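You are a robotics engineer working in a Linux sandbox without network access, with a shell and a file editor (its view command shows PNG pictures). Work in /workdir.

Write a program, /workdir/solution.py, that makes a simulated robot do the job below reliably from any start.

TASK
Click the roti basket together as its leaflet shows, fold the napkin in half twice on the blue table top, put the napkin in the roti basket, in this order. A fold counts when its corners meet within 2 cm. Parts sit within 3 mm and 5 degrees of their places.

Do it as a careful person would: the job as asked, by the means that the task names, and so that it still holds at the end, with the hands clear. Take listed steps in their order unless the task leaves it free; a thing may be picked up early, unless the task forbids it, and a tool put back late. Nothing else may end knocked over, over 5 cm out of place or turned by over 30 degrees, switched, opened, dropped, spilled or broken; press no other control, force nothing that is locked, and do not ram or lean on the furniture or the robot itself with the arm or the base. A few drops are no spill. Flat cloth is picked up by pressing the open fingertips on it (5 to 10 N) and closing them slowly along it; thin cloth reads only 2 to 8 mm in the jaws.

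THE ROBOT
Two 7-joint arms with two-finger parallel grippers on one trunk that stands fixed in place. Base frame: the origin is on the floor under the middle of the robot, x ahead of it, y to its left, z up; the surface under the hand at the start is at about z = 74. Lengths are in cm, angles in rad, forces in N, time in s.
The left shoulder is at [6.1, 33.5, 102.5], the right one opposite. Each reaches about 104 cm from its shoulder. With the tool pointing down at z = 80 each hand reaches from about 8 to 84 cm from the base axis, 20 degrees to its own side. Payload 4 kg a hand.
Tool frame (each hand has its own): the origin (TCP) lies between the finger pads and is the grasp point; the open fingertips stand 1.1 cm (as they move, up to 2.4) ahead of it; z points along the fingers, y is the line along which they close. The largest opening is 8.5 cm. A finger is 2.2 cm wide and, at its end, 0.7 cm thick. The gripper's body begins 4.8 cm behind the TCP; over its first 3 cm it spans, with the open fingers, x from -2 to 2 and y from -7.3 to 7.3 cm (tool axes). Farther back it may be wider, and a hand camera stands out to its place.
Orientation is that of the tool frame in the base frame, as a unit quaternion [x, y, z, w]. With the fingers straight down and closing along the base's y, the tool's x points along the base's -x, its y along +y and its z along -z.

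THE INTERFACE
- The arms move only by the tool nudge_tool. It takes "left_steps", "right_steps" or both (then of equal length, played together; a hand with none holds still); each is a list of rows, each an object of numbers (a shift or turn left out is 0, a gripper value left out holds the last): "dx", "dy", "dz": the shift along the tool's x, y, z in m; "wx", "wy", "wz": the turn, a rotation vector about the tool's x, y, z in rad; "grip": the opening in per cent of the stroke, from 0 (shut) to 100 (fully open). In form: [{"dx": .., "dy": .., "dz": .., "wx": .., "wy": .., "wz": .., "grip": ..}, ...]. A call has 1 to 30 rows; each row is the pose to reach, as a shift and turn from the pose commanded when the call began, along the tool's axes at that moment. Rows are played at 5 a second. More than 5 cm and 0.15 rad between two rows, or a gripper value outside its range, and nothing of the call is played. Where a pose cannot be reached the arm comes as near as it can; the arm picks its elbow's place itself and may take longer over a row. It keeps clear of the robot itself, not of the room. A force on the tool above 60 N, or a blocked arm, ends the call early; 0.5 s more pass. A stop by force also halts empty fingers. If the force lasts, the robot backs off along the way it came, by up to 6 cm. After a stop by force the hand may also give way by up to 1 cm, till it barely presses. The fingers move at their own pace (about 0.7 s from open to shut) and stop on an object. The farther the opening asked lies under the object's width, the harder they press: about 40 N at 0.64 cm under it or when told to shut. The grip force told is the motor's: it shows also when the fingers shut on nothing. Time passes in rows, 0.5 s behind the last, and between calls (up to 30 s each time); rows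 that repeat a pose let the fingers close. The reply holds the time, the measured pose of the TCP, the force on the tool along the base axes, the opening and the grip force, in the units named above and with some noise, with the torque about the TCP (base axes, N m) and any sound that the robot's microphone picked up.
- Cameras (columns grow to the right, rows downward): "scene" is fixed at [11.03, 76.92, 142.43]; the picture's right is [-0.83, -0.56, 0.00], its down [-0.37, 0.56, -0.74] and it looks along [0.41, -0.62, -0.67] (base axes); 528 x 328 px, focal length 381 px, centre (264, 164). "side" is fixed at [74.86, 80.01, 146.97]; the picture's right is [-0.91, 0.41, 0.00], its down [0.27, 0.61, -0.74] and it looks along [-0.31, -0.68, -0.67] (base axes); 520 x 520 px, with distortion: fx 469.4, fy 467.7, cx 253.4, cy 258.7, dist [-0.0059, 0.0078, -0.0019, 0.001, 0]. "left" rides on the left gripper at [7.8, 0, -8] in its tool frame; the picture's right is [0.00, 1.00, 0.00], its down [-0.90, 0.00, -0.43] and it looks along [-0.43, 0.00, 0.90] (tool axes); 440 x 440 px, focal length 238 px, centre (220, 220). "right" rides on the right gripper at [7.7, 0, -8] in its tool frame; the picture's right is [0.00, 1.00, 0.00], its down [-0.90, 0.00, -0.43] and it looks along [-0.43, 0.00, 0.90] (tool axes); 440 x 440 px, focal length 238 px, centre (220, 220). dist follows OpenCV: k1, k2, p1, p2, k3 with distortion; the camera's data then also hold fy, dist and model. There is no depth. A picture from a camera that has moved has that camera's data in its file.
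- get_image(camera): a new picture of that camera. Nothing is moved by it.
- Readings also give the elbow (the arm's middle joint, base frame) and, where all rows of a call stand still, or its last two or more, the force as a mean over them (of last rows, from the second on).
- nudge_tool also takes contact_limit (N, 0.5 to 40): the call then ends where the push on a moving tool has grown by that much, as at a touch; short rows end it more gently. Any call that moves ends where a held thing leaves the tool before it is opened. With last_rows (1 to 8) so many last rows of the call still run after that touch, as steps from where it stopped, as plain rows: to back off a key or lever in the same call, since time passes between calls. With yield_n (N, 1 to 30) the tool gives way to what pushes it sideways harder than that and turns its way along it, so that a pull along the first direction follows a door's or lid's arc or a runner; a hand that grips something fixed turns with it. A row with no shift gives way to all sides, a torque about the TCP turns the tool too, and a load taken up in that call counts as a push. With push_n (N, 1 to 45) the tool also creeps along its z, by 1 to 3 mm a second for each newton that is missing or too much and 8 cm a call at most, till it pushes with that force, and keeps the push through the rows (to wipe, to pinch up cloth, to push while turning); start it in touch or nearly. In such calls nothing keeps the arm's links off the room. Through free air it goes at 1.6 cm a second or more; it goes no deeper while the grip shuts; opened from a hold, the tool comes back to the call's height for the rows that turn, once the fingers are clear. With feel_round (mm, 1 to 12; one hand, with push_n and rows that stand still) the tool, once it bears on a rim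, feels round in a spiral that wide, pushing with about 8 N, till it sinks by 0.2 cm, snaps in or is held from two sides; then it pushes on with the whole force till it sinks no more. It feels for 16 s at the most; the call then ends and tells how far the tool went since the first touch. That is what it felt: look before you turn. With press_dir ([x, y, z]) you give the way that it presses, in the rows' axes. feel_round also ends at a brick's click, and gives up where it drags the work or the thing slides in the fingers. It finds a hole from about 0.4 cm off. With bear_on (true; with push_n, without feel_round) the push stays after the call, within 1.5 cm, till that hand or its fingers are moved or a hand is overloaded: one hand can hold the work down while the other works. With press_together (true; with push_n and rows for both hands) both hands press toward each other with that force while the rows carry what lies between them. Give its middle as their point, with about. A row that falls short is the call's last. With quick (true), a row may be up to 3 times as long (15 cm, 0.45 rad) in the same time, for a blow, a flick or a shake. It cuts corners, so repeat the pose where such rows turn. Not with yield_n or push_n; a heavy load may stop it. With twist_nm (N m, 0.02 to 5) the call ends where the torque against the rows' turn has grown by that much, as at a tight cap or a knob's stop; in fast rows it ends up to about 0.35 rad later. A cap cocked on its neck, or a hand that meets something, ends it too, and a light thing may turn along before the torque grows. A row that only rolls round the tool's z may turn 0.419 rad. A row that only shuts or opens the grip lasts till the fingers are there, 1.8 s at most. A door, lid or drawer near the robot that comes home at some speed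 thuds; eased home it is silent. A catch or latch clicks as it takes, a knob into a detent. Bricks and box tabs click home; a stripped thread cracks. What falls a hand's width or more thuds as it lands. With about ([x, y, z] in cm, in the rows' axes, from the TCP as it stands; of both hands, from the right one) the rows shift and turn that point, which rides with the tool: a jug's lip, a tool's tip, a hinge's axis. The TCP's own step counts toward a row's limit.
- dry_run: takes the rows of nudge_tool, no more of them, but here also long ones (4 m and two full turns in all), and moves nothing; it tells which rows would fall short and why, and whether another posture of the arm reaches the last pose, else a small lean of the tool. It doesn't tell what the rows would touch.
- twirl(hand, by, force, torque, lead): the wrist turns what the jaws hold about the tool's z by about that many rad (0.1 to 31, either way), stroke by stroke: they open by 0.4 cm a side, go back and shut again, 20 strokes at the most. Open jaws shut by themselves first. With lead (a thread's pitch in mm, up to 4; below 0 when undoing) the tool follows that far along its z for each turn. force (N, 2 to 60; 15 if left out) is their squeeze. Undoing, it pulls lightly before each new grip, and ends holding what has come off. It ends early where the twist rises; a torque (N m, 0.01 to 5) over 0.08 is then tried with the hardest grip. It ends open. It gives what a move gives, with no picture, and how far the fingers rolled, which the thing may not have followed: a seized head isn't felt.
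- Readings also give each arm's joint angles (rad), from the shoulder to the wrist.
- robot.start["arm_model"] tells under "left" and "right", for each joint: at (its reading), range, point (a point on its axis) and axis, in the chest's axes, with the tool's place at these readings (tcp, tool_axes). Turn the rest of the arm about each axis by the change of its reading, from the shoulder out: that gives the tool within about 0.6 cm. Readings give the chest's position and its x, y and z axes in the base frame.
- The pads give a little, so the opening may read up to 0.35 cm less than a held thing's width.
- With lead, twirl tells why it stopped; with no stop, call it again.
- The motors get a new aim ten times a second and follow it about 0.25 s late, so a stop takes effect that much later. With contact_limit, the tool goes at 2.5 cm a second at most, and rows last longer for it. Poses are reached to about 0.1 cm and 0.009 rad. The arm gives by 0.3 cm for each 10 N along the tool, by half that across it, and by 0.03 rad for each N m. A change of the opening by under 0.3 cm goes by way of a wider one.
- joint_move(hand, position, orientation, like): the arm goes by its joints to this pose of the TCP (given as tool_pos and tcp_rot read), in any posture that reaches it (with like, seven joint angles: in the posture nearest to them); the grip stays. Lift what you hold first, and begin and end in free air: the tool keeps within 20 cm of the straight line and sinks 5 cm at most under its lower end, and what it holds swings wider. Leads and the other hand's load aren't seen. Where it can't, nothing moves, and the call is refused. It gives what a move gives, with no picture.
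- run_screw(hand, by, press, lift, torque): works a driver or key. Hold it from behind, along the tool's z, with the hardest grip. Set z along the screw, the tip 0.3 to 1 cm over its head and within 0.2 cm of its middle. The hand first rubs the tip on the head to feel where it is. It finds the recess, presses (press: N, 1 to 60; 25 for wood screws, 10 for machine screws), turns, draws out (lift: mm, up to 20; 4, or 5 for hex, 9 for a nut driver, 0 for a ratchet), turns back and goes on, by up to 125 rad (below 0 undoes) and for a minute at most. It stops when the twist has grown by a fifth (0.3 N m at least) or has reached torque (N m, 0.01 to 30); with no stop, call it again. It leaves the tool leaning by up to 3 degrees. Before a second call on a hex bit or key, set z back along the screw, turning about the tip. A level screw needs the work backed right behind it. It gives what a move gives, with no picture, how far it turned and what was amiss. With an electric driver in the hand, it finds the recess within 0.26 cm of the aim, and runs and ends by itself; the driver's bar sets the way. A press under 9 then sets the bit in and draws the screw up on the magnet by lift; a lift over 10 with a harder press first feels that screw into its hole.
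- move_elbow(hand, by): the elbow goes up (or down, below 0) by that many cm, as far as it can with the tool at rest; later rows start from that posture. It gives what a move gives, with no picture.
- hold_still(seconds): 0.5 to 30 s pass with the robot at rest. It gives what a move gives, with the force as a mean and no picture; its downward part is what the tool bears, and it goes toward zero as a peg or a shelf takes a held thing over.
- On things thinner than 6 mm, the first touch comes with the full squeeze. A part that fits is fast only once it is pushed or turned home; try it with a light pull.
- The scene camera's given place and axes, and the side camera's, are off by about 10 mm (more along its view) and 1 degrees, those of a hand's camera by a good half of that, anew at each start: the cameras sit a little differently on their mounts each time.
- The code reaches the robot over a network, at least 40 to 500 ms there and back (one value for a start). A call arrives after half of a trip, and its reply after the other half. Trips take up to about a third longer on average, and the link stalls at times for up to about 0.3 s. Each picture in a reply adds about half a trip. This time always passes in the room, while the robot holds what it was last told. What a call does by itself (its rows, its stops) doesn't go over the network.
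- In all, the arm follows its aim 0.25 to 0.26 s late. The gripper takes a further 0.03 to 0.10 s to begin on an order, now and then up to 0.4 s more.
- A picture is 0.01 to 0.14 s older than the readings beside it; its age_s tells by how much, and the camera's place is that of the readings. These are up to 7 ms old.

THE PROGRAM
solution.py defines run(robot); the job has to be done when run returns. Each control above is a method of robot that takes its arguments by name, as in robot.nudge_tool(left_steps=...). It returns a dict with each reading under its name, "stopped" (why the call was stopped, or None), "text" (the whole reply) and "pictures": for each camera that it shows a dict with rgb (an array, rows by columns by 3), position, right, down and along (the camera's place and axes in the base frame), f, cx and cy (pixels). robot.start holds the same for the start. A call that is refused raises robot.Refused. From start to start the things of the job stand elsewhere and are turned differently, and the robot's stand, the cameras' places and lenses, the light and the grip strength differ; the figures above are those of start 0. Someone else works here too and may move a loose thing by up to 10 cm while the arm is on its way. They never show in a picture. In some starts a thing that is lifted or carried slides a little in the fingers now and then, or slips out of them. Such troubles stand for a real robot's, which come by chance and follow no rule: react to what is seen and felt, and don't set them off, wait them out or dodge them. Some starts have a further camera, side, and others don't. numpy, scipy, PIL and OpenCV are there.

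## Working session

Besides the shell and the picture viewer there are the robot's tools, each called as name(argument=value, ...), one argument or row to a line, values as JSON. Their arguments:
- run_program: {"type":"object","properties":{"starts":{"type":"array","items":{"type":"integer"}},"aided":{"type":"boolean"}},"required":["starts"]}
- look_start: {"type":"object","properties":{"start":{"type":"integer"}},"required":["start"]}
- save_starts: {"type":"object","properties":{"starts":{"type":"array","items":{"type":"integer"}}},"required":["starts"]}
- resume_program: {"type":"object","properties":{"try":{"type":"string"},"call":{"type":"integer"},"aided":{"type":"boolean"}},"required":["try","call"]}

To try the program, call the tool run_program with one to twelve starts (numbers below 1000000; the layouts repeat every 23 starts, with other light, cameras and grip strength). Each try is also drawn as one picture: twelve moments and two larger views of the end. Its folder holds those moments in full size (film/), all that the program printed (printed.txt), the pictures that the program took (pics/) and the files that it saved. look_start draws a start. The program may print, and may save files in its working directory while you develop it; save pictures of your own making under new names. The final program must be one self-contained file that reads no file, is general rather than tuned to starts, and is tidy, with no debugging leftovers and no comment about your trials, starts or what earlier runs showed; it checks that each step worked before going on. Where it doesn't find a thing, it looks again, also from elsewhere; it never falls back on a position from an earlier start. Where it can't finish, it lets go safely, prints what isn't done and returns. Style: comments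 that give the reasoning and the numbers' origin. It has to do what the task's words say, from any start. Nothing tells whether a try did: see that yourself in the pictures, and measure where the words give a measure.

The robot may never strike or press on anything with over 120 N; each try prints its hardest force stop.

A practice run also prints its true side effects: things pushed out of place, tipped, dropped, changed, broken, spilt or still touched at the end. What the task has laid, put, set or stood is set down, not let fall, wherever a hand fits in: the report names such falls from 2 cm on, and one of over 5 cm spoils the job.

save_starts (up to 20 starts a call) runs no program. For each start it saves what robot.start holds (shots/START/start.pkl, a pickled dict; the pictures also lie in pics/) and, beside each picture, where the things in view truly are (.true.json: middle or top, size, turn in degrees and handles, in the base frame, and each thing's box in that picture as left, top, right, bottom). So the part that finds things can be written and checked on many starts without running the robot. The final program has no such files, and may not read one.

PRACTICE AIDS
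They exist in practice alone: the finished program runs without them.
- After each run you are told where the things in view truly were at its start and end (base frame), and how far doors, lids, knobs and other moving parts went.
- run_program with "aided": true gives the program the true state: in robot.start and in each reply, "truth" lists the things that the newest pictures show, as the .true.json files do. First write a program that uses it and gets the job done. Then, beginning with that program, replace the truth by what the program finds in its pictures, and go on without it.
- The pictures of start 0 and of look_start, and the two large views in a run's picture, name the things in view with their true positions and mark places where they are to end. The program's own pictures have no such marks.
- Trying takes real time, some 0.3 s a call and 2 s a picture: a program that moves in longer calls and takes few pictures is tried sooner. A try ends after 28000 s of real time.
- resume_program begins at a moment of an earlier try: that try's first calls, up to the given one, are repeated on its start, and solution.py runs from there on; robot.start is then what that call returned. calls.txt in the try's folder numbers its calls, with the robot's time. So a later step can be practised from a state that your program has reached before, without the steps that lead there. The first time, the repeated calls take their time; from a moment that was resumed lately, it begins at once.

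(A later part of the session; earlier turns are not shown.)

```bash
cd /workdir && ls && cat p1_motion.py && cat dev.py
```

```text
base.py
c1.py
c2.py
c3.py
caltest.py
cl.py
crop.py
dev.py
last.sh
mm.py
mont.py
old
p1_motion.py
pics
runs
shots
solution.py
start0
tab.py
v
import cv2
import numpy as np
from scipy.optimize import least_squares
from scipy.spatial.transform import Rotation

HANDS = ("left", "right")
UP = np.array([0.0, 0.0, 1.0])
TABLE = 74.0            # height of the table top, from the task sheet
TIP = 2.42              # nearly shut fingertips ahead of the TCP, by touch
STROKE = 8.53           # opening at grip 100
ROW_SHIFT = 4.5         # a row may shift 5 cm and turn 0.15 rad
ROW_TURN = 0.14
REACH = 72.0            # shoulder to wrist: 73.5 stretched, less a reserve


class Trouble(Exception):
    """A step did not work."""


# ------------------------------------------------------------------ geometry

def unit(v):
    return np.asarray(v, float) / np.linalg.norm(v)


def heading(degrees):
    a = np.radians(degrees)
    return np.array([np.cos(a), np.sin(a), 0.0])


def azimuth(v):
    return np.degrees(np.arctan2(v[1], v[0]))


def wrap(degrees, period=360.0):
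    return (degrees + period / 2) % period - period / 2


def turn(axis, degrees):
    return Rotation.from_rotvec(unit(axis) * np.radians(degrees)).as_matrix()


def at_height(p, z):
    return np.array([p[0], p[1], z])


def down(side, lean=0.0, toward=None):
    """Tool axes with the fingers down and the camera on the azimuth `side`.

    The fingers then swing by `lean` degrees to the azimuth `toward`, which is
    the camera's side if left out."""
    x = heading(side)
    axes = np.column_stack([x, np.cross(-UP, x), -UP])
    way = x if toward is None else heading(toward)
    return turn(np.cross(way, UP), lean) @ axes


class Pose:
    """A place `p` and axes `R`; a @ b is b, given in a's frame."""

    def __init__(self, p, R):
        self.p, self.R = np.array(p, float), np.array(R, float)

    def __matmul__(self, other):
        return Pose(self.point(other.p), self.R @ other.R)

    def point(self, local):
        return self.p + np.asarray(local, float) @ self.R.T

    def local(self, point):
        return (np.asarray(point, float) - self.p) @ self.R

    def inverse(self):
        return Pose(-self.p @ self.R, self.R.T)

    def shifted(self, by):
        return Pose(self.p + by, self.R)

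    def backed(self, cm):
        return self.shifted(-cm * self.R[:, 2])

    @property
    def yaw(self):
        return azimuth(self.R[:, 0])


def flat(x, y, yaw, z=TABLE):
    return Pose([x, y, z], turn(UP, yaw))


def tips_at(point, axes):
    return Pose(point, axes).backed(TIP)


def between(a, b, step=ROW_SHIFT, extra_turns=0, rows=1):
    """Poses on the straight way from a to b. The tool's z swings the short
    way; the roll about it can take whole turns more or less."""
    normal = np.cross(a.R[:, 2], b.R[:, 2])
    sine = np.linalg.norm(normal)
    swing = normal / max(sine, 1e-9) * np.arctan2(sine, a.R[:, 2] @ b.R[:, 2])
    swung = Rotation.from_rotvec(swing).as_matrix() @ a.R
    roll = Rotation.from_matrix(swung.T @ b.R).as_rotvec()[2]
    roll += 2 * np.pi * extra_turns
    count = max(rows, np.linalg.norm(b.p - a.p) / step,
                np.hypot(np.linalg.norm(swing), roll) / ROW_TURN)
    count = int(np.ceil(count))
    return [Pose(a.p + (b.p - a.p) * f,
                 Rotation.from_rotvec(swing * f).as_matrix() @ a.R
                 @ Rotation.from_rotvec([0, 0, roll * f]).as_matrix())
            for f in np.arange(1, count + 1) / count]


# ---------------------------------------------------------------------- arms

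class Arms:
    """Moves the hands to poses in the base frame."""

    def __init__(self, robot):
        self.robot = robot
        self.reply = robot.start
        self.shoulder, self.roll_sign = {}, {}
        for hand in HANDS:
            model = robot.start["arm_model"][hand]
            joint = np.array(model["point"])
            self.shoulder[hand] = joint[1] + robot.start["chest position"]
            self.upper_arm = np.linalg.norm(joint[3] - joint[1])
            self.forearm = np.linalg.norm(joint[5] - joint[3])
            self.hand_length = np.linalg.norm(model["tcp"] - joint[5])
            # The right arm counts its last joint the other way round.
            self.roll_sign[hand] = np.sign(np.dot(model["axis"][6], -UP))

    def pose(self, hand):
        axes = Rotation.from_quat(self.reply[hand + "_tcp_rot"]).as_matrix()
        return Pose(self.reply[hand + "_tool_pos"], axes)

    def opening(self, hand):
        return self.reply[hand + "_opening"]

    def posture(self, hand, pose):
        """Shoulder-to-wrist distance, wrist bend and wrist roll (degrees) of
        the arm at this pose, with the elbow straight up."""
        wrist = pose.backed(self.hand_length).p
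        span = np.linalg.norm(wrist - self.shoulder[hand])
        along = (wrist - self.shoulder[hand]) / span
        a, b = self.upper_arm, self.forearm
        d = np.clip(span, a - b + 0.1, a + b - 0.1)
        foot = (a * a - b * b + d * d) / (2 * d)
        rise = unit(UP - along * along[2]) * np.sqrt(a * a - foot * foot)
        fore = unit((d - foot) * along - rise) @ pose.R
        return span, np.degrees(np.arccos(fore[2])), -azimuth(fore)

    def strain(self, hand, pose):
        """Near 0 for an easy pose, over 1 for one at the arm's limits."""
        span, bend, roll = self.posture(hand, pose)
        # The elbow folds to 24 cm, the wrist bends 117 and rolls 175 degrees;
        # past 150 the arm swings its elbow far out to spare the wrist.
        return max((span - REACH + 6) / 6, (31 - span) / 5, (bend - 102) / 12,
                   (abs(roll) - 110) / 45, 0.0)

    def unwind(self, hand, pose):
        """Goes by the joints to a pose in free air, ending elbow up."""
        span, bend, roll = self.posture(hand, pose)
        way = azimuth(pose.backed(self.hand_length).p - self.shoulder[hand])
        sign = self.roll_sign[hand]
        like = np.radians([-sign * way, 35, 0, 75, 0, bend, sign * roll])
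        self.reply = self.robot.joint_move(
            hand=hand, position=pose.p.tolist(), like=like.tolist(),
            orientation=Rotation.from_matrix(pose.R).as_quat().tolist())

    def route(self, hand, goals, step=ROW_SHIFT):
        """Poses through the goals, rolling the way that the wrist can go."""
        here = self.pose(hand)
        joint = self.reply[hand + "_joint angles"][6] * self.roll_sign[hand]
        roll = np.degrees(joint)
        roll += wrap(self.posture(hand, here)[2] - roll)
        poses = []
        for goal in goals:
            for pose in between(here, goal):
                roll += wrap(self.posture(hand, pose)[2] - roll)
            # A little overwinding is better than a whole turn on a short way.
            turns = -round(roll / 360) if abs(roll) > 190 else 0
            poses += between(here, goal, step, turns)
            here, roll = goal, roll + 360 * turns
        return poses

    def nudge(self, **arguments):
        self.reply = self.robot.nudge_tool(**arguments)
        return self.reply

    def play(self, paths, grip=None, **options):
        """Runs the hands through lists of poses of equal length. Returns
        whether they got to the end."""
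        count = len(next(iter(paths.values())))
        done = 0
        while done < count:
            # 21 rows turn less than half a turn, so no rotation vector flips.
            batch = min(21, count - done)
            starts = {hand: self.pose(hand) for hand in paths}
            lead = max(len(between(starts[h], paths[h][done])) for h in paths)
            if lead > 1:
                batch = 1
            steps = {}
            for hand, start in starts.items():
                poses = between(start, paths[hand][done], rows=lead)
                poses += paths[hand][done + 1:done + batch]
                steps[hand + "_steps"] = [self.row(start, pose, grip)
                                          for pose in poses[:21]]
            self.nudge(**steps, **options)
            if self.reply["stopped"] or "out of reach" in self.reply["text"]:
                return False
            done += batch if lead <= 21 else 0
        return True

    @staticmethod
    def row(start, pose, grip):
        step = start.inverse() @ pose
        numbers = [*step.p / 100, *Rotation.from_matrix(step.R).as_rotvec()]
        row = dict(zip(("dx", "dy", "dz", "wx", "wy", "wz"), map(float, numbers)))
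        if grip is not None:
            row["grip"] = float(min(100, 100 * grip / STROKE))
        return row

    def move(self, hand, *goals, step=ROW_SHIFT, **options):
        return self.play({hand: self.route(hand, goals, step)}, **options)

    def move_both(self, goals, step=ROW_SHIFT, **options):
        """Straight to the goals, all hands in the same time."""
        rows = max(len(between(self.pose(h), g, step)) for h, g in goals.items())
        return self.play({h: between(self.pose(h), g, step, rows=rows)
                          for h, g in goals.items()}, **options)

    def grip(self, hands, opening):
        row = {"grip": float(min(100, 100 * opening / STROKE))}
        self.nudge(**{hand + "_steps": [row] for hand in hands})

# ---- dev helpers
import os,sys,pickle,traceback,time
np.set_printoptions(precision=2,suppress=True,linewidth=200)
def variant():
    sys.stdout=open('log.txt','w',buffering=1)
    return int(os.getcwd().split('start')[-1])//23
def say(a,tag,*hs):
    r=a.reply
    for h in hs or HANDS:
        print(tag,h[0],r['t'],r[h+'_tool_pos'],'F',r[h+'_wrist_force'],'op',r[h+'_opening'],r[h+'_grasp_force'],'q',np.array(r[h+'_joint angles']),(r['stopped'] or '')[:60],[l[:150] for l in r['text'].split('\n') if 'reach' in l or 'heard' in l])
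def shot(a,c,name=None):
    r=a.robot.get_image(camera=c); p=r['pictures'][c]
    if r.get('truth'): a.truth=r['truth']
    if name:
        cv2.imwrite(name+'.png',p['rgb'][...,::-1])
        pickle.dump(dict(cam=c,pic=p,truth=r.get('truth'),last={k:v for k,v in a.reply.items() if k!='pictures'}),open(name+'.pkl','wb'))
    return p
def tru(a,name): return [t for t in a.truth if t['name']==name and 'centre' in t]
def nap(a,name=None,cam='side'):
    shot(a,cam,name); t=tru(a,'napkin')
    if t:
        c=np.array(t[0]['own_corners'])
        print(name,t[0]['own_corners'],t[0]['top_z'],t[0].get('lies_open'),'d',np.array([np.linalg.norm(c[i]-c[j]) for i,j in((0,3),(1,2),(0,1),(2,3),(0,2),(1,3))])); return c
def run(robot):
    k=variant()
    try: main(robot,k)
    except Exception: traceback.print_exc(file=sys.stdout)
```

```bash
cd /workdir && cat c3.py && cat cl.py && cat caltest.py && cat last.sh && cat tab.py
```

```text
def pinch(a,S,W,F=7,n=10):
    T={h:p.shifted(0.7*UP) for h,p in S.items()}
    ok=a.move_both(T,step=2,grip=W); a.move_both(T)
    if not ok: say(a,'short False',*S)
    a.nudge(**{h+'_steps':[{}]*7 for h in S},push_n=F)
    rows=[{}]*2+[{'grip':x} for x in np.linspace(W/STROKE*100,0,n)]+[{'grip':0}]
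    a.nudge(**{h+'_steps':rows for h in S},push_n=F); say(a,'pinched',*S)
def lay(a,S,d,shift,prof,tag='',step=1.1):
    """prof: (travel, height, tilt) knots"""
    if len(S)==2:
        h0,h1=S; u=unit(S[h1].p-S[h0].p); S={h0:S[h0].shifted(0.1*u),h1:S[h1].shifted(-0.1*u)}
    def at(p,s,z,t): return tips_at(p.point([0,0,TIP])+shift+d*s+z*UP,turn(np.cross(UP,d),t)@p.R)
    ok=a.move_both({h:at(p,*prof[0]) for h,p in S.items()},step=1.6)
    if not ok: say(a,f'up {ok}',*S)
    if tag and tag[-1]=='0': nap(a,'hang'+tag)
    P={h:sum((between(at(p,*k0),at(p,*k1),rows=int(np.hypot(k1[0]-k0[0],k1[1]-k0[1])/step)+1) for k0,k1 in zip(prof,prof[1:])),[]) for h,p in S.items()}
    ok=a.play(P)
    if not ok: say(a,f'dn {ok}',*S)
    if tag: nap(a,'laid'+tag)
def release(a,S,d,far=3):
    E={h:a.pose(h) for h in S}
    a.play({h:[E[h]]*3 for h in S},grip=2.1)
    a.play({h:[E[h].shifted(d*far*f+2.5*f*UP) for f in np.linspace(0.1,1,6)]+[E[h].shifted(d*far+(2.5+6*f)*UP) for f in np.linspace(0.3,1,3)] for h in S})
PROF={'lin':[(0,17,0),(21,0.6,0)],
      'brush':[(0,15.5,0),(8,11.5,0),(20,0.6,0),(23,0.6,0)],
      'tilt':[(0,15.5,0),(8,11.5,10),(20,1.0,25),(22,1.0,25)],
      'high':[(0,15.5,0),(6,11.5,0),(14,3,0),(24,3,0),(25,0.6,0)],
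      'steep':[(0,15.5,0),(3,12,0),(14,0.6,0),(16,0.6,0)]}
def main(robot,k):
    a=Arms(robot); print('variant',k)
    a.unwind('left',Pose([48,18,98],down(60))); a.unwind('right',Pose([48,-22,98],down(-60)))
    A,B,C,D=nap(a)
    ml,mr=(A+D)/2,(B+C)/2; u=unit(at_height(ml-mr,0)); yaw=azimuth(u)
    S={'left':tips_at(ml-3*u,down(yaw)),'right':tips_at(mr+3*u,down(yaw+180))}
    a.move_both({h:S[h].shifted(5*UP) for h in S},grip=4.4)
    pinch(a,S,4.4,n=12); nap(a,'pin1')
    lay(a,S,heading(180),np.array([8.,0,0]),PROF['lin']); release(a,S,heading(180))
    c=nap(a,'f1'); NI,IN,L,W2=1.2,2.7,6,4.3
    e=c.mean(0); u=unit(at_height(c[0]+c[3]-c[1]-c[2],0)); v=np.cross(u,UP); yaw=azimuth(v)
    S={'right':tips_at(e-(15-NI)*v+0.15*UP,down(yaw+180,-L)),'left':tips_at(e-IN*v+0.15*UP,down(yaw,-L))}
    a.move('left',Pose([56,22,86],S['left'].R))
    for h in S: a.move(h,S[h].shifted(5*UP),grip=W2)
    pinch(a,S,W2,(7,10)[k%2],12); nap(a,'pin2')
    names=['lin','brush','tilt','high']; names=names[k%4:]+names[:k%4]
    for i,n in enumerate(names): lay(a,S,-u,u*17,PROF[n],tag=f'2{n}{i}')
    release(a,S,-u); c=nap(a,'f2'); a.move('left',Pose([50,30,95],down(0)))
    t=tru(a,'napkin')[0]; K=np.array(t['corners']); m=K.mean(0); m[2]=74.1
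    cu=np.sort((K-m)@-u)[2:].mean()
    ins,W3,off=[(0.5,4,0),(0.0,4,0),(0.5,4,2)][k%3]; print('repinch',ins,W3,off)
    S={'right':tips_at(m-u*(cu-ins)+v*off,down(yaw))}
    a.move('right',S['right'].shifted(5*UP),grip=W3)
    pinch(a,S,W3,7,10)
    names=['steep','brush','tilt']; names=names[k//3%3:]+names[:k//3%3]
    for i,n in enumerate(names): lay(a,S,-u,u*21,[(s,z*1.15,t*1.6) for s,z,t in PROF[n]],tag=f'3{n}{i}')
    release(a,S,-u,1)
    a.move('right',Pose([53,-3,90],down(0)),grip=8.5); c=nap(a,'f3','right')
import sys,re,ast,glob,numpy as np
np.set_printoptions(precision=1,suppress=True,linewidth=200,floatmode='fixed')
for d in sorted(glob.glob(f'runs/{sys.argv[1]}_*'),key=lambda s:int(s.split('start')[-1])):
    out=[];ops=[]
    for l in open(d+'/log.txt'):
        if l.startswith(('variant','repinch')): out.append(l.strip())
        elif 'False' in l or 'Error' in l: out.append(l[:20]+l[-130:].strip())
        elif l.startswith('pinched'): ops.append(re.search(r'op (\S+)',l).group(1))
        else:
            m=re.match(r'(\w+) (\[\[.*\]\])',l)
            if m and m.group(1) not in('None',):
                c=np.array(ast.literal_eval(m.group(2))); n=m.group(1)
                if n=='f1': out.append(f'f1 {(c[3]-c[0])[:2]}{(c[2]-c[1])[:2]}')
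                elif n.startswith('hang'): out.append(f'{n} z{c[:,2]-c[:,2].min()}')
                elif n.startswith('pin'): pass
                else: out.append(f'{n} %.1f'%max(np.linalg.norm(a-b) for a in c for b in c)+(str((c-c[3])[:3,:2]).replace('\n','') if n[0]=='f' else ''))
    print(re.sub(r' +',' ',' | '.join(out)),ops[2:])
import pickle,glob,sys,numpy as np,cv2
from scipy.spatial.transform import Rotation as Rot
from scipy.optimize import least_squares
NOMR=Rot.from_euler('xyz',[-25.5,0,90],degrees=True).as_matrix(); NOMP=np.array([7.75,0,-8.0])
class V:
    def __init__(s,d,src):
        p=d['pic']; s.rgb=p['rgb']; s.f=p['f']; s.c=np.array([p['cx'],p['cy']])-0.5
        s.P,s.R=d['pose'][d['cam']]
        if src=='cam':
            s.p0=np.array(p['position']); s.C0=Rot.from_matrix(np.c_[p['right'],p['down'],p['along']]).as_matrix()
        else:
            s.p0=s.P+s.R@NOMP; s.C0=s.R@NOMR
        s.set(np.zeros(6))
    def set(s,x):
        s.p=s.p0+s.C0@x[:3]; s.C=s.C0@Rot.from_rotvec(x[3:6]).as_matrix()
    def proj(s,X):
        q=(X-s.p)@s.C; return q[...,:2]/q[...,2:]*s.f+s.c
    def back(s,uv,z):
        d=np.concatenate([(uv-s.c)/s.f,np.ones(uv.shape[:-1]+(1,))],-1)@s.C.T
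        return s.p+d*((z-s.p[2])/d[...,2])[...,None]
def ortho(v,o,n,res,z):
    g=np.arange(n)*res
    X=np.stack(np.broadcast_arrays(o[0]+g[:,None],o[1]+g[None,:],z),-1)
    uv=v.proj(X).astype(np.float32)
    return cv2.remap(v.rgb,uv[...,0],uv[...,1],cv2.INTER_LINEAR)
def matches(vs,o,z,rad,res=0.1,n=340,h=14):
    F=[];M=[]
    for v in vs:
        im=ortho(v,o,n,res,z).astype(np.float32)
        ok=(im.max(-1)>60).astype(np.uint8)
        g=np.log(im[...,2]+10); g=cv2.GaussianBlur(g,(0,0),1.0)-cv2.GaussianBlur(g,(0,0),6)
        F.append(g); M.append(cv2.erode(ok,np.ones((2*h+17,)*2,np.uint8),borderValue=0))
    out=[]
    for i in range(len(vs)):
        for j in range(i+1,len(vs)):
            if rad>5 and j>i+2: continue
            for a in range(h+rad+1,n-h-rad-1,20):
                for b in range(h+rad+1,n-h-rad-1,20):
                    if not(M[i][a,b] and M[j][a,b]): continue
                    t=F[i][a-h:a+h+1,b-h:b+h+1]
                    if t.std()<0.03: continue
                    r=cv2.matchTemplate(F[j][a-h-rad:a+h+rad+1,b-h-rad:b+h+rad+1],t,cv2.TM_CCOEFF_NORMED)
                    u,w=np.unravel_index(r.argmax(),r.shape)
                    if r[u,w]<0.8 or min(u,w)==0 or max(u,w)==2*rad: continue
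                    du=0.5*(r[u-1,w]-r[u+1,w])/(r[u-1,w]-2*r[u,w]+r[u+1,w]); dw=0.5*(r[u,w-1]-r[u,w+1])/(r[u,w-1]-2*r[u,w]+r[u,w+1])
                    A=np.array([o[0]+a*res,o[1]+b*res,z]); Bq=A+[(u-rad+du)*res,(w-rad+dw)*res,0]
                    out.append((i,j,*vs[i].proj(A),*vs[j].proj(Bq)))
    return np.array(out)
def solve(vs,m,x,fixz=None):
    I=m[:,0].astype(int);J=m[:,1].astype(int)
    def res(x):
        A=np.zeros((len(m),3));Bq=A.copy()
        z=x[6] if fixz is None else fixz
        for k,v in enumerate(vs):
            v.set(x); A[I==k]=v.back(m[I==k,2:4],z); Bq[J==k]=v.back(m[J==k,4:6],z)
        return (A-Bq)[:,:2].ravel()
    r=least_squares(res,x,loss='soft_l1',f_scale=0.03,x_scale=[1,1,1,.03,.03,.03,1]); e=res(r.x).reshape(-1,2)
    return r.x,e
if __name__=='__main__':
  for h in('left','right'):
    for src in('cam','tool'):
        vs=[V(pickle.load(open(f,'rb')),src) for f in sorted(glob.glob(f'{sys.argv[1]}/cal_{h}*.pkl'))]
        x=np.r_[np.zeros(6),74.15]; o=np.array([57.6-17,-2.8-17])
        for rad in(14,5,3):
            m=matches(vs,o,x[6],rad); x,e=solve(vs,m,x)
        print(h,src,len(m),np.round(x[:3],3),np.round(np.degrees(x[3:6]),2),round(x[6],3),'med err',np.median(np.linalg.norm(e,axis=1)).round(4))
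        print('   in tool', np.round([v.R.T@(v.p-v.P) for v in vs],2).mean(0))
ls -d /workdir/runs/* | sort -V | tail -$1
import json,pickle,glob
for s in range(23):
    d=pickle.load(open(f'shots/{s}/start.pkl','rb'))
    T={}
    for f in glob.glob(f'shots/{s}/pics/*.true.json'):
        for t in json.load(open(f))['things']:
            T[(t['name'],tuple(t.get('centre',t.get('top'))))]=t
    print('==',s,list(d['pictures']),d['left_tool_pos'],d['right_tool_pos'], d['chest position'])
    o=[]
    for k in sorted(T):
        t=T[k]
        if t['name']=='napkin': o.append(f"nap {t['corners']}")
        elif t['name']=='roti basket' and 'top' in t: continue
        else: o.append(f"{t['name'].split()[-1]} {k[1][0]},{k[1][1]} y{t['yaw']:.0f}"+(f" z{k[1][2]} sz{t['size']}" if s<3 or t['name'].startswith('blue') else ''))
    print('  ',' | '.join(o))
```

View /workdir/start0/pics/000_scene.png

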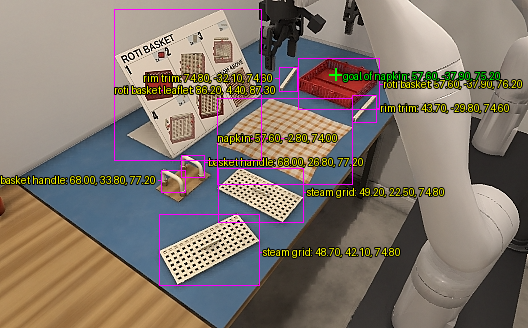

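View /workdir/start0/pics/000_side.png

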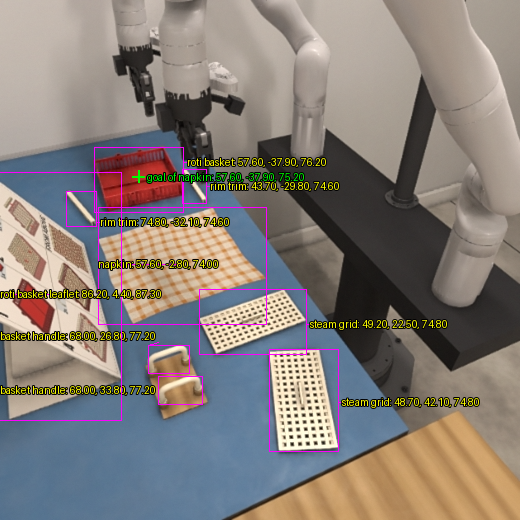

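```bash
cd /workdir && python tab.py | cut -c1-520; ls runs/018_start0 runs/018_start0/*/ | head -100; cat shots/0/pics/000_side.true.json | head -c 5000
```

```text
== 0 ['scene', 'right', 'left', 'side'] [53.79, 7.67, 103.68] [53.16, -33.28, 98.73] [0.0, 0.0, 102.49]
   handle 68.0,26.8 y-90 z77.2 sz[1.4, 7.8, 5.5] | handle 68.0,33.8 y-90 z77.2 sz[1.4, 7.8, 5.5] | top 70.0,-6.7 y-90 z74.0 sz[121.5, 68.0] | nap [[41.2, 12.2, 74.1], [42.6, -18.0, 74.1], [73.0, -17.3, 74.2], [71.6, 13.0, 74.1]] | trim 43.7,-29.8 y-89 z74.6 sz[17.0, 1.2, 1.3] | trim 74.8,-32.1 y-77 z74.6 sz[17.0, 1.2, 1.3] | basket 57.6,-37.9 y-93 z76.2 sz[23.4, 20.8, 4.5] | leaflet 86.2,4.4 y-90 z87.3 sz[42.0, 19.3, 26.5] | grid 48.7,42.1 y159 z74.8 sz[9.5, 19.5, 1.7] | grid 49.2,22.5 y91 z74.8 sz[9.5, 19.5, 1.7]
== 1 ['scene', 'right', 'left', 'side'] [37.58, -2.3, 99.38] [41.65, -49.5, 109.11] [-0.0, 0.01, 102.47]
   handle 68.0,16.8 y-90 z77.2 sz[1.4, 7.8, 5.5] | handle 68.0,23.8 y-90 z77.2 sz[1.4, 7.8, 5.5] | top 70.0,-16.7 y-90 z74.0 sz[121.5, 68.0] | nap [[47.5, 1.4, 74.1], [49.2, -28.7, 74.1], [78.6, -27.5, 75.8], [77.8, 2.4, 74.2]] | trim 38.9,-45.9 y-111 z74.6 sz[17.0, 1.2, 1.3] | trim 77.6,-49.4 y145 z74.6 sz[17.0, 1.2, 1.3] | basket 55.7,-45.5 y-86 z76.2 sz[23.4, 20.8, 4.5] | grid 48.8,29.5 y-136 z74.8 sz[9.5, 19.5, 1.7] | grid 56.5,8.5 y-94 z74.8 sz[9.5, 19.5, 1.7]
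== 2 ['scene', 'right', 'left', 'side'] [44.72, 10.65, 106.06] [44.91, -30.63, 106.63] [-0.0, 0.0, 102.46]
   handle 68.0,26.8 y-90 z77.2 sz[1.4, 7.8, 5.5] | handle 68.0,33.8 y-90 z77.2 sz[1.4, 7.8, 5.5] | top 70.0,-6.7 y-90 z74.0 sz[121.5, 68.0] | nap [[39.9, 16.9, 74.9], [41.4, -13.2, 74.1], [71.7, -12.3, 74.2], [70.2, 17.9, 74.1]] | trim 40.6,-25.5 y-97 z74.6 sz[17.0, 1.2, 1.3] | trim 85.8,-35.1 y-177 z74.6 sz[17.0, 1.2, 1.3] | basket 55.9,-33.5 y85 z76.2 sz[23.4, 20.8, 4.5] | grid 48.7,18.9 y-91 z74.8 sz[9.5, 19.5, 1.7] | grid 49.5,39.0 y68 z74.8 sz[9.5, 19.5, 1.7]
== 3 ['scene', 'right', 'left', 'side'] [43.05, 16.14, 107.01] [49.89, -21.57, 103.32] [0.0, 0.01, 102.47]
   handle 73.0,36.8 y-90 | handle 73.0,43.8 y-90 | top 75.0,3.3 y-90 z74.0 sz[121.5, 68.0] | nap [[46.2, 22.2, 74.1], [47.6, -8.0, 74.1], [78.0, -7.3, 74.2], [76.6, 23.0, 74.1]] | trim 45.1,-14.4 y-97 | trim 82.1,-18.1 y-76 | basket 63.3,-31.2 y-106 | grid 50.6,54.0 y153 | grid 55.1,31.2 y95
== 4 ['scene', 'right', 'left', 'side'] [54.34, 1.06, 108.45] [47.9, -49.34, 107.54] [0.01, -0.0, 102.47]
   handle 63.0,21.8 y-90 | handle 63.0,28.7 y-90 | top 65.0,-11.7 y-90 z74.0 sz[121.5, 68.0] | nap [[36.3, 7.2, 74.1], [37.6, -23.1, 74.1], [68.0, -22.3, 74.2], [66.6, 7.9, 74.1]] | trim 36.3,-37.0 y87 | trim 66.6,-32.6 y-75 | basket 50.1,-39.2 y-90 | leaflet 86.1,-7.0 y-94 | grid 45.3,33.1 y93 | grid 46.2,17.3 y-70
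== 5 ['scene', 'right', 'left', 'side'] [50.0, 21.33, 100.75] [48.93, -23.67, 99.66] [0.02, -0.0, 102.48]
   handle 63.0,36.8 y-90 | handle 63.0,43.8 y-90 | top 65.0,3.3 y-90 z74.0 sz[121.5, 68.0] | nap [[36.2, 22.2, 74.1], [37.6, -8.0, 74.1], [68.0, -7.3, 74.2], [66.6, 23.0, 74.1]] | trim 33.7,-25.5 y-94 | trim 73.1,-18.4 y63 | basket 50.5,-26.1 y-97 | leaflet 83.1,13.9 y-92 | grid 44.1,32.6 y-93 | grid 46.0,51.4 y115
== 6 ['scene', 'right', 'left', 'side'] [43.21, 15.67, 107.84] [50.86, -19.14, 99.83] [0.01, 0.01, 102.47]
   handle 73.0,36.8 y-90 | handle 73.0,43.7 y-90 | top 75.0,3.3 y-90 z74.0 sz[121.5, 68.0] | nap [[50.6, 20.5, 74.1], [51.7, -9.7, 74.1], [82.0, -9.3, 74.2], [81.0, 20.9, 74.1]] | trim 47.2,-29.8 y-109 | trim 78.6,-22.8 y103 | basket 63.1,-21.2 y-89 | grid 52.8,29.9 y-79 | grid 57.0,48.5 y-105
== 7 ['scene', 'right', 'left', 'side'] [44.79, 10.31, 105.59] [54.54, -30.98, 99.33] [-0.0, 0.01, 102.5]
   handle 68.0,26.8 y-90 | handle 68.0,33.8 y-90 | top 70.0,-6.7 y-90 z74.0 sz[121.5, 68.0] | nap [[38.1, -19.5, 74.1], [68.4, -21.2, 74.2], [69.5, 9.0, 74.1], [39.2, 10.7, 74.1]] | trim 39.8,-30.0 y-91 | trim 87.3,-27.1 y-20 | basket 56.0,-37.8 y-85 | grid 48.1,22.2 y-60 | grid 48.1,43.8 y41
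== 8 ['scene', 'right', 'left', 'side'] [54.08, 5.32, 107.66] [47.58, -40.81, 106.95] [0.0, -0.01, 102.5]
   handle 68.0,26.8 y-90 | handle 68.0,33.7 y-90 | top 70.0,-6.7 y-90 z74.0 sz[121.5, 68.0] | nap [[39.5, 8.2, 74.1], [41.7, -22.0, 74.1], [72.0, -20.4, 74.2], [69.8, 9.8, 74.1]] | trim 39.8,-34.9 y95 | trim 81.1,-35.7 y75 | basket 55.3,-37.9 y-90 | leaflet 87.4,-4.2 y-87 | grid 46.5,36.4 y-9 | grid 51.8,19.1 y-90
== 9 ['scene', 'right', 'left', 'side'] [47.03, 56.67, 104.41] [46.35, -28.39, 108.01] [-0.02, -0.0, 102.49]
   handle 73.0,21.8 y-90 | handle 73.0,28.8 y-90 | top 75.0,-11.7 y-90 z74.0 sz[121.5, 68.0] | nap [[46.3, 7.2, 74.1], [47.6, -23.0, 74.1], [78.0, -22.3, 74.2], [76.6, 8.0, 74.1]] | trim 45.9,-37.3 y-79 | trim 81.3,-12.4 y81 | basket 65.6,-40.2 y-69 | grid 55.5,14.2 y-90 | grid 56.9,32.6 y-33
== 10 ['scene', 'right', 'left', 'side'] [45.81, 4.16, 99.6] [42.92, -38.67, 108.99] [0.0, -0.0, 102.47]
   handle 58.0,26.8 y-90 | handle 58.0,33.8 y-90 | top 60.0,-6.7 y-90 z74.0 sz[121.5, 68.0] | nap [[31.2, 12.2, 74.1], [32.6, -18.0, 74.1], [63.0, -17.3, 74.2], [61.6, 13.0, 74.1]] | trim 29.6,-37.1 y109 | trim 64.4,-38.9 y78 | basket 48.5,-32.1 y89 | leaflet 76.1,-2.8 y-90 | grid 37.8,23.8 y72 | grid 41.8,43.4 y-140
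== 11 ['scene', 'right', 'left', 'side'] [54.3, -1.47, 106.58] [50.28, -47.77, 106.9] [-0.0, 0.0, 102.51]
   handle 68.0,16.8 y-90 | handle 68.0,23.8 y-90 | top 70.0,-16.7 y-90 z74.0 sz[121.5, 68.0] | nap [[40.1, 3.9, 74.1], [42.9, -26.2, 74.1], [73.1, -24.0, 74.2], [70.4, 6.2, 74.1]] | trim 40.4,-42.8 y113 | trim 77.5,-39.5 y-149 | basket 56.5,-42.2 y-90 | leaflet 89.7,-9.7 y-95 | grid 47.5,33.9 y103 | grid 50.4,16.7 y-67
== 12 ['scene', 'right', 'left', 'side'] [53.73, 7.98, 99.82] [48.51, -36.52, 101.43] [-0.01, -0.01, 102.48]
   handle 63.0,21.8 y-90 | handle 63.0,28.8 y-90 | top 65.0,-11.7 y-90 z74.0 sz[121.5, 68.0] | nap [[36.3, 7.2, 74.1], [37.6, -23.0, 74.1], [68.0, -22.3, 74.2], [66.6, 8.0, 74.1]] | trim 32.2,-18.4 y-92 | trim 73.0,-46.6 y46 | basket 46.4,-38.0 y-88 | leaflet 83.7,-14.1 y-101 | grid 44.6,21.8 y-89 | grid 47.0,40.4 y30
== 13 ['scene', 'right', 'left', 'side'] [37.54, 2.54, 102.81] [50.93, -37.1, 106.0] [-0.0, 0.01, 102.48]
   handle 73.0,16.8 y-90 | handle 73.0,23.8 y-90 | top 75.0,-16.7 y-90 z74.0 sz[121.5, 68.0] | nap [[46.3, 2.2, 74.1], [47.6, -28.0, 74.1], [78.0, -27.3, 74.2], [76.6, 3.0, 74.1]] | trim 44.2,-43.7 y-81 | trim 85.9,-35.1 y-85 | basket 61.6,-43.2 y-90 | grid 53.5,12.7 y65 | grid 59.5,35.1 y-88
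== 14 ['scene', 'right', 'left', 'side'] [37.37, 4.39, 102.2] [44.05, -31.82, 107.35] [-0.01, 0.0, 102.48]
   handle 68.0,26.8 y-90 | handle 68.0,33.8 y-90 | top 70.0,-6.7 y-90 z74.0 sz[121.5, 68.0] | nap [[41.2, 12.2, 74.1], [42.6, -18.0, 74.1], [73.0, -17.3, 74.2], [71.6, 13.0, 74.1]] | trim 40.0,-38.3 y99 | trim 76.6,-38.0 y167 | basket 54.9,-37.8 y-91 | grid 44.6,41.9 y164 | grid 49.6,18.0 y-91
== 15 ['scene', 'right', 'left', 'side'] [37.49, 3.04, 105.59] [55.52, -50.8, 98.82] [-0.02, -0.01, 102.49]
   handle 63.0,26.8 y-90 | handle 63.0,33.8 y-90 | top 65.0,-6.7 y-90 z74.0 sz[121.5, 68.0] | nap [[36.4, 14.0, 74.1], [37.8, -16.2, 74.1], [68.2, -15.4, 74.2], [66.8, 14.8, 74.1]] | trim 34.3,-39.1 y-83 | trim 68.8,-33.6 y103 | basket 49.7,-37.9 y80 | grid 42.2,23.5 y-92 | grid 53.6,42.8 y76
== 16 ['scene', 'right', 'left', 'side'] [37.55, 2.4, 102.28] [51.2, -41.52, 106.23] [-0.0, -0.02, 102.47]
   handle 68.0,26.8 y-90 | handle 68.0,33.8 y-90 | top 70.0,-6.7 y-90 z74.0 sz[121.5, 68.0] | nap [[37.5, -15.9, 74.1], [67.6, -19.1, 74.2], [70.2, 11.0, 74.1], [40.0, 14.2, 74.1]] | trim 42.8,-43.3 y87 | trim 85.1,-36.2 y-23 | basket 56.0,-35.2 y-90 | grid 49.5,22.1 y-84 | grid 51.3,41.0 y-135
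== 17 ['scene', 'right', 'left', 'side'] [54.3, 2.04, 107.9] [43.24, -40.43, 101.65] [-0.0, 0.02, 102.48]
   handle 73.0,21.8 y-90 | handle 73.0,28.8 y-90 | top 75.0,-11.7 y-90 z74.0 sz[121.5, 68.0] | nap [[46.3, 7.2, 74.1], [47.6, -23.0, 74.1], [78.0, -22.3, 74.2], [76.6, 8.0, 74.1]] | trim 47.6,-39.9 y-76 | trim 85.8,-35.4 y163 | basket 62.8,-40.4 y-89 | grid 52.7,16.9 y87 | grid 52.9,37.1 y21
== 18 ['scene', 'right', 'left', 'side'] [54.35, 1.03, 108.04] [47.2, -49.8, 106.19] [0.01, 0.01, 102.48]
   handle 58.0,21.8 y-90 | handle 58.0,28.7 y-90 | top 60.0,-11.7 y-90 z74.0 sz[121.5, 68.0] | nap [[31.3, 7.2, 74.1], [32.6, -23.1, 74.1], [63.0, -22.3, 74.2], [61.6, 7.9, 74.1]] | trim 31.9,-39.0 y79 | trim 69.2,-44.2 y-96 | basket 49.6,-45.3 y-8 | leaflet 80.6,-5.7 y-87 | grid 38.7,33.2 y-67 | grid 56.3,13.6 y91
== 19 ['scene', 'right', 'left', 'side'] [45.68, 5.34, 99.52] [49.9, -38.0, 102.01] [-0.02, 0.01, 102.47]
   handle 68.0,21.8 y-90 | handle 68.0,28.7 y-90 | top 70.0,-11.7 y-90 z74.0 sz[121.5, 68.0] | nap [[41.3, 7.2, 74.1], [42.6, -23.1, 74.1], [73.0, -22.3, 74.2], [71.6, 7.9, 74.1]] | trim 42.7,-36.6 y-90 | trim 58.7,-25.5 y-7 | basket 57.4,-40.6 y-91 | leaflet 85.8,-3.3 y-96 | grid 47.0,16.4 y-97 | grid 53.0,35.0 y16
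== 20 ['scene', 'right', 'left', 'side'] [45.52, 6.68, 105.31] [50.99, -33.45, 99.66] [0.0, 0.01, 102.48]
   handle 58.0,31.8 y-90 | handle 58.0,38.8 y-90 | top 60.0,-1.7 y-90 z74.0 sz[121.5, 68.0] | nap [[31.2, 17.2, 74.1], [32.6, -13.0, 74.1], [63.0, -12.3, 74.2], [61.6, 18.0, 74.1]] | trim 34.5,-16.3 y13 | trim 71.0,-29.8 y99 | basket 46.3,-36.4 y-83 | leaflet 81.3,2.7 y-86 | grid 37.8,41.6 y-80 | grid 38.9,26.3 y-77
== 21 ['scene', 'right', 'left', 'side'] [54.31, -2.29, 107.65] [51.25, -53.88, 99.32] [0.01, 0.01, 102.48]
   handle 58.0,21.8 y-90 | handle 58.0,28.7 y-90 | top 60.0,-11.7 y-90 z74.0 sz[121.5, 68.0] | nap [[31.3, 7.2, 74.1], [32.6, -23.1, 74.1], [63.0, -22.3, 74.2], [61.6, 7.9, 74.1]] | trim 47.2,-26.7 y14 | trim 70.2,-35.1 y82 | basket 48.2,-51.9 y-73 | leaflet 77.5,-2.1 y-84 | grid 40.3,17.0 y-109 | grid 42.9,38.0 y-151
== 22 ['scene', 'right', 'left', 'side'] [53.94, 6.58, 106.79] [49.2, -38.86, 104.16] [-0.01, 0.02, 102.48]
   handle 68.0,26.8 y-90 | handle 68.0,33.7 y-90 | top 70.0,-6.7 y-90 z74.0 sz[121.5, 68.0] | nap [[41.3, 12.2, 74.1], [42.6, -18.1, 74.1], [73.0, -17.3, 74.2], [71.6, 12.9, 74.1]] | trim 40.9,-34.6 y-104 | trim 83.6,-35.8 y53 | basket 57.1,-36.4 y-94 | leaflet 91.2,-1.8 y-87 | grid 48.4,40.1 y75 | grid 51.9,24.3 y79
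runs/018_start0:
calls.txt
f1.pkl
f1.png
f2.pkl
f2.png
f3.pkl
f3.png
film
film.png
hang2lin0.pkl
hang2lin0.png
hang3steep0.pkl
hang3steep0.png
laid2brush1.pkl
laid2brush1.png
laid2high3.pkl
laid2high3.png
laid2lin0.pkl
laid2lin0.png
laid2tilt2.pkl
laid2tilt2.png
laid3brush1.pkl
laid3brush1.png
laid3steep0.pkl
laid3steep0.png
laid3tilt2.pkl
laid3tilt2.png
log.txt
pics
pin1.pkl
pin1.png
pin2.pkl
pin2.png
printed.txt
solution.py

runs/018_start0/film/:
00_0s.png
01_25s.png
02_47s.png
03_62s.png
04_77s.png
05_94s.png
06_114s.png
07_131s.png
08_148s.png
09_168s.png
10_190s.png
11_212s.png

runs/018_start0/pics/:
000_left.json
000_left.png
000_right.json
000_right.png
000_scene.json
000_scene.png
000_side.json
000_side.png
005_side.json
005_side.png
013_side.json
013_side.png
021_side.json
021_side.png
033_side.json
033_side.png
035_side.json
035_side.png
040_side.json
040_side.png
046_side.json
046_side.png
051_side.json
051_side.png
057_side.json
057_side.png
060_side.json
060_side.png
072_side.json
072_side.png
076_side.json
076_side.png
081_side.json
081_side.png
086_side.json
086_side.png
090_right.json
090_right.png
{"time_s": 0.0, "things": [{"name": "roti basket", "centre": [57.6, -37.9, 76.2], "size": [23.4, 20.8, 4.5], "yaw": -93.0, "tilt": 0, "foot_top_z": [74.0, 78.5], "box": [94, 147, 183, 212]}, {"name": "steam grid", "centre": [49.2, 22.5, 74.8], "size": [9.5, 19.5, 1.7], "yaw": 91.0, "tilt": 0, "foot_top_z": [74.0, 75.7], "box": [199, 289, 306, 354]}, {"name": "steam grid", "centre": [48.7, 42.1, 74.8], "size": [9.5, 19.5, 1.7], "yaw": 159.0, "tilt": 0, "foot_top_z": [74.0, 75.7], "box": [269, 349, 338, 451]}, {"name": "basket handle", "centre": [68.0, 33.8, 77.2], "size": [1.4, 7.8, 5.5], "yaw": -90.0, "tilt": 0, "foot_top_z": [74.5, 80.0], "box": [158, 376, 202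, 404]}, {"name": "rim trim", "centre": [43.7, -29.8, 74.6], "size": [17.0, 1.2, 1.3], "yaw": -89.0, "tilt": 0, "foot_top_z": [74.0, 75.3], "box": [182, 169, 206, 203]}, {"name": "basket handle", "centre": [68.0, 26.8, 77.2], "size": [1.4, 7.8, 5.5], "yaw": -90.0, "tilt": 0, "foot_top_z": [74.5, 80.0], "box": [148, 345, 189, 373]}, {"name": "rim trim", "centre": [74.8, -32.1, 74.6], "size": [17.0, 1.2, 1.3], "yaw": -77.0, "tilt": 0, "foot_top_z": [74.0, 75.3], "box": [66, 191, 96, 226]}, {"name": "napkin", "centre": [57.6, -2.8, 74.0], "corners": [[41.2, 12.2, 74.1], [42.6, -18.0, 74.1], [73.0, -17.3, 74.2], [71.6, 13.0, 74.1]], "top_z": 74.2, "own_corners": [[41.2, 12.2, 74.1], [42.6, -18.0, 74.1], [73.0, -17.3, 74.2], [71.6, 13.0, 74.1]], "lies_open": 1.0, "box": [98, 207, 266, 324]}, {"name": "blue table top", "top": [70.0, -6.7, 74.0], "size": [121.5, 68.0], "yaw": -90.0}, {"name": "roti basket", "top": [57.6, -37.9, 75.2], "size": [19.6, 19.6], "yaw": -93.0}, {"name": "roti basket leaflet", "centre": [86.2, 4.4, 87.3], "size": [42.0, 19.3, 26.5], "yaw": -90.0, "tilt": 0, "foot_top_z": [74.0, 100.5], "box": [-14, 172, 121, 420]}]}
```

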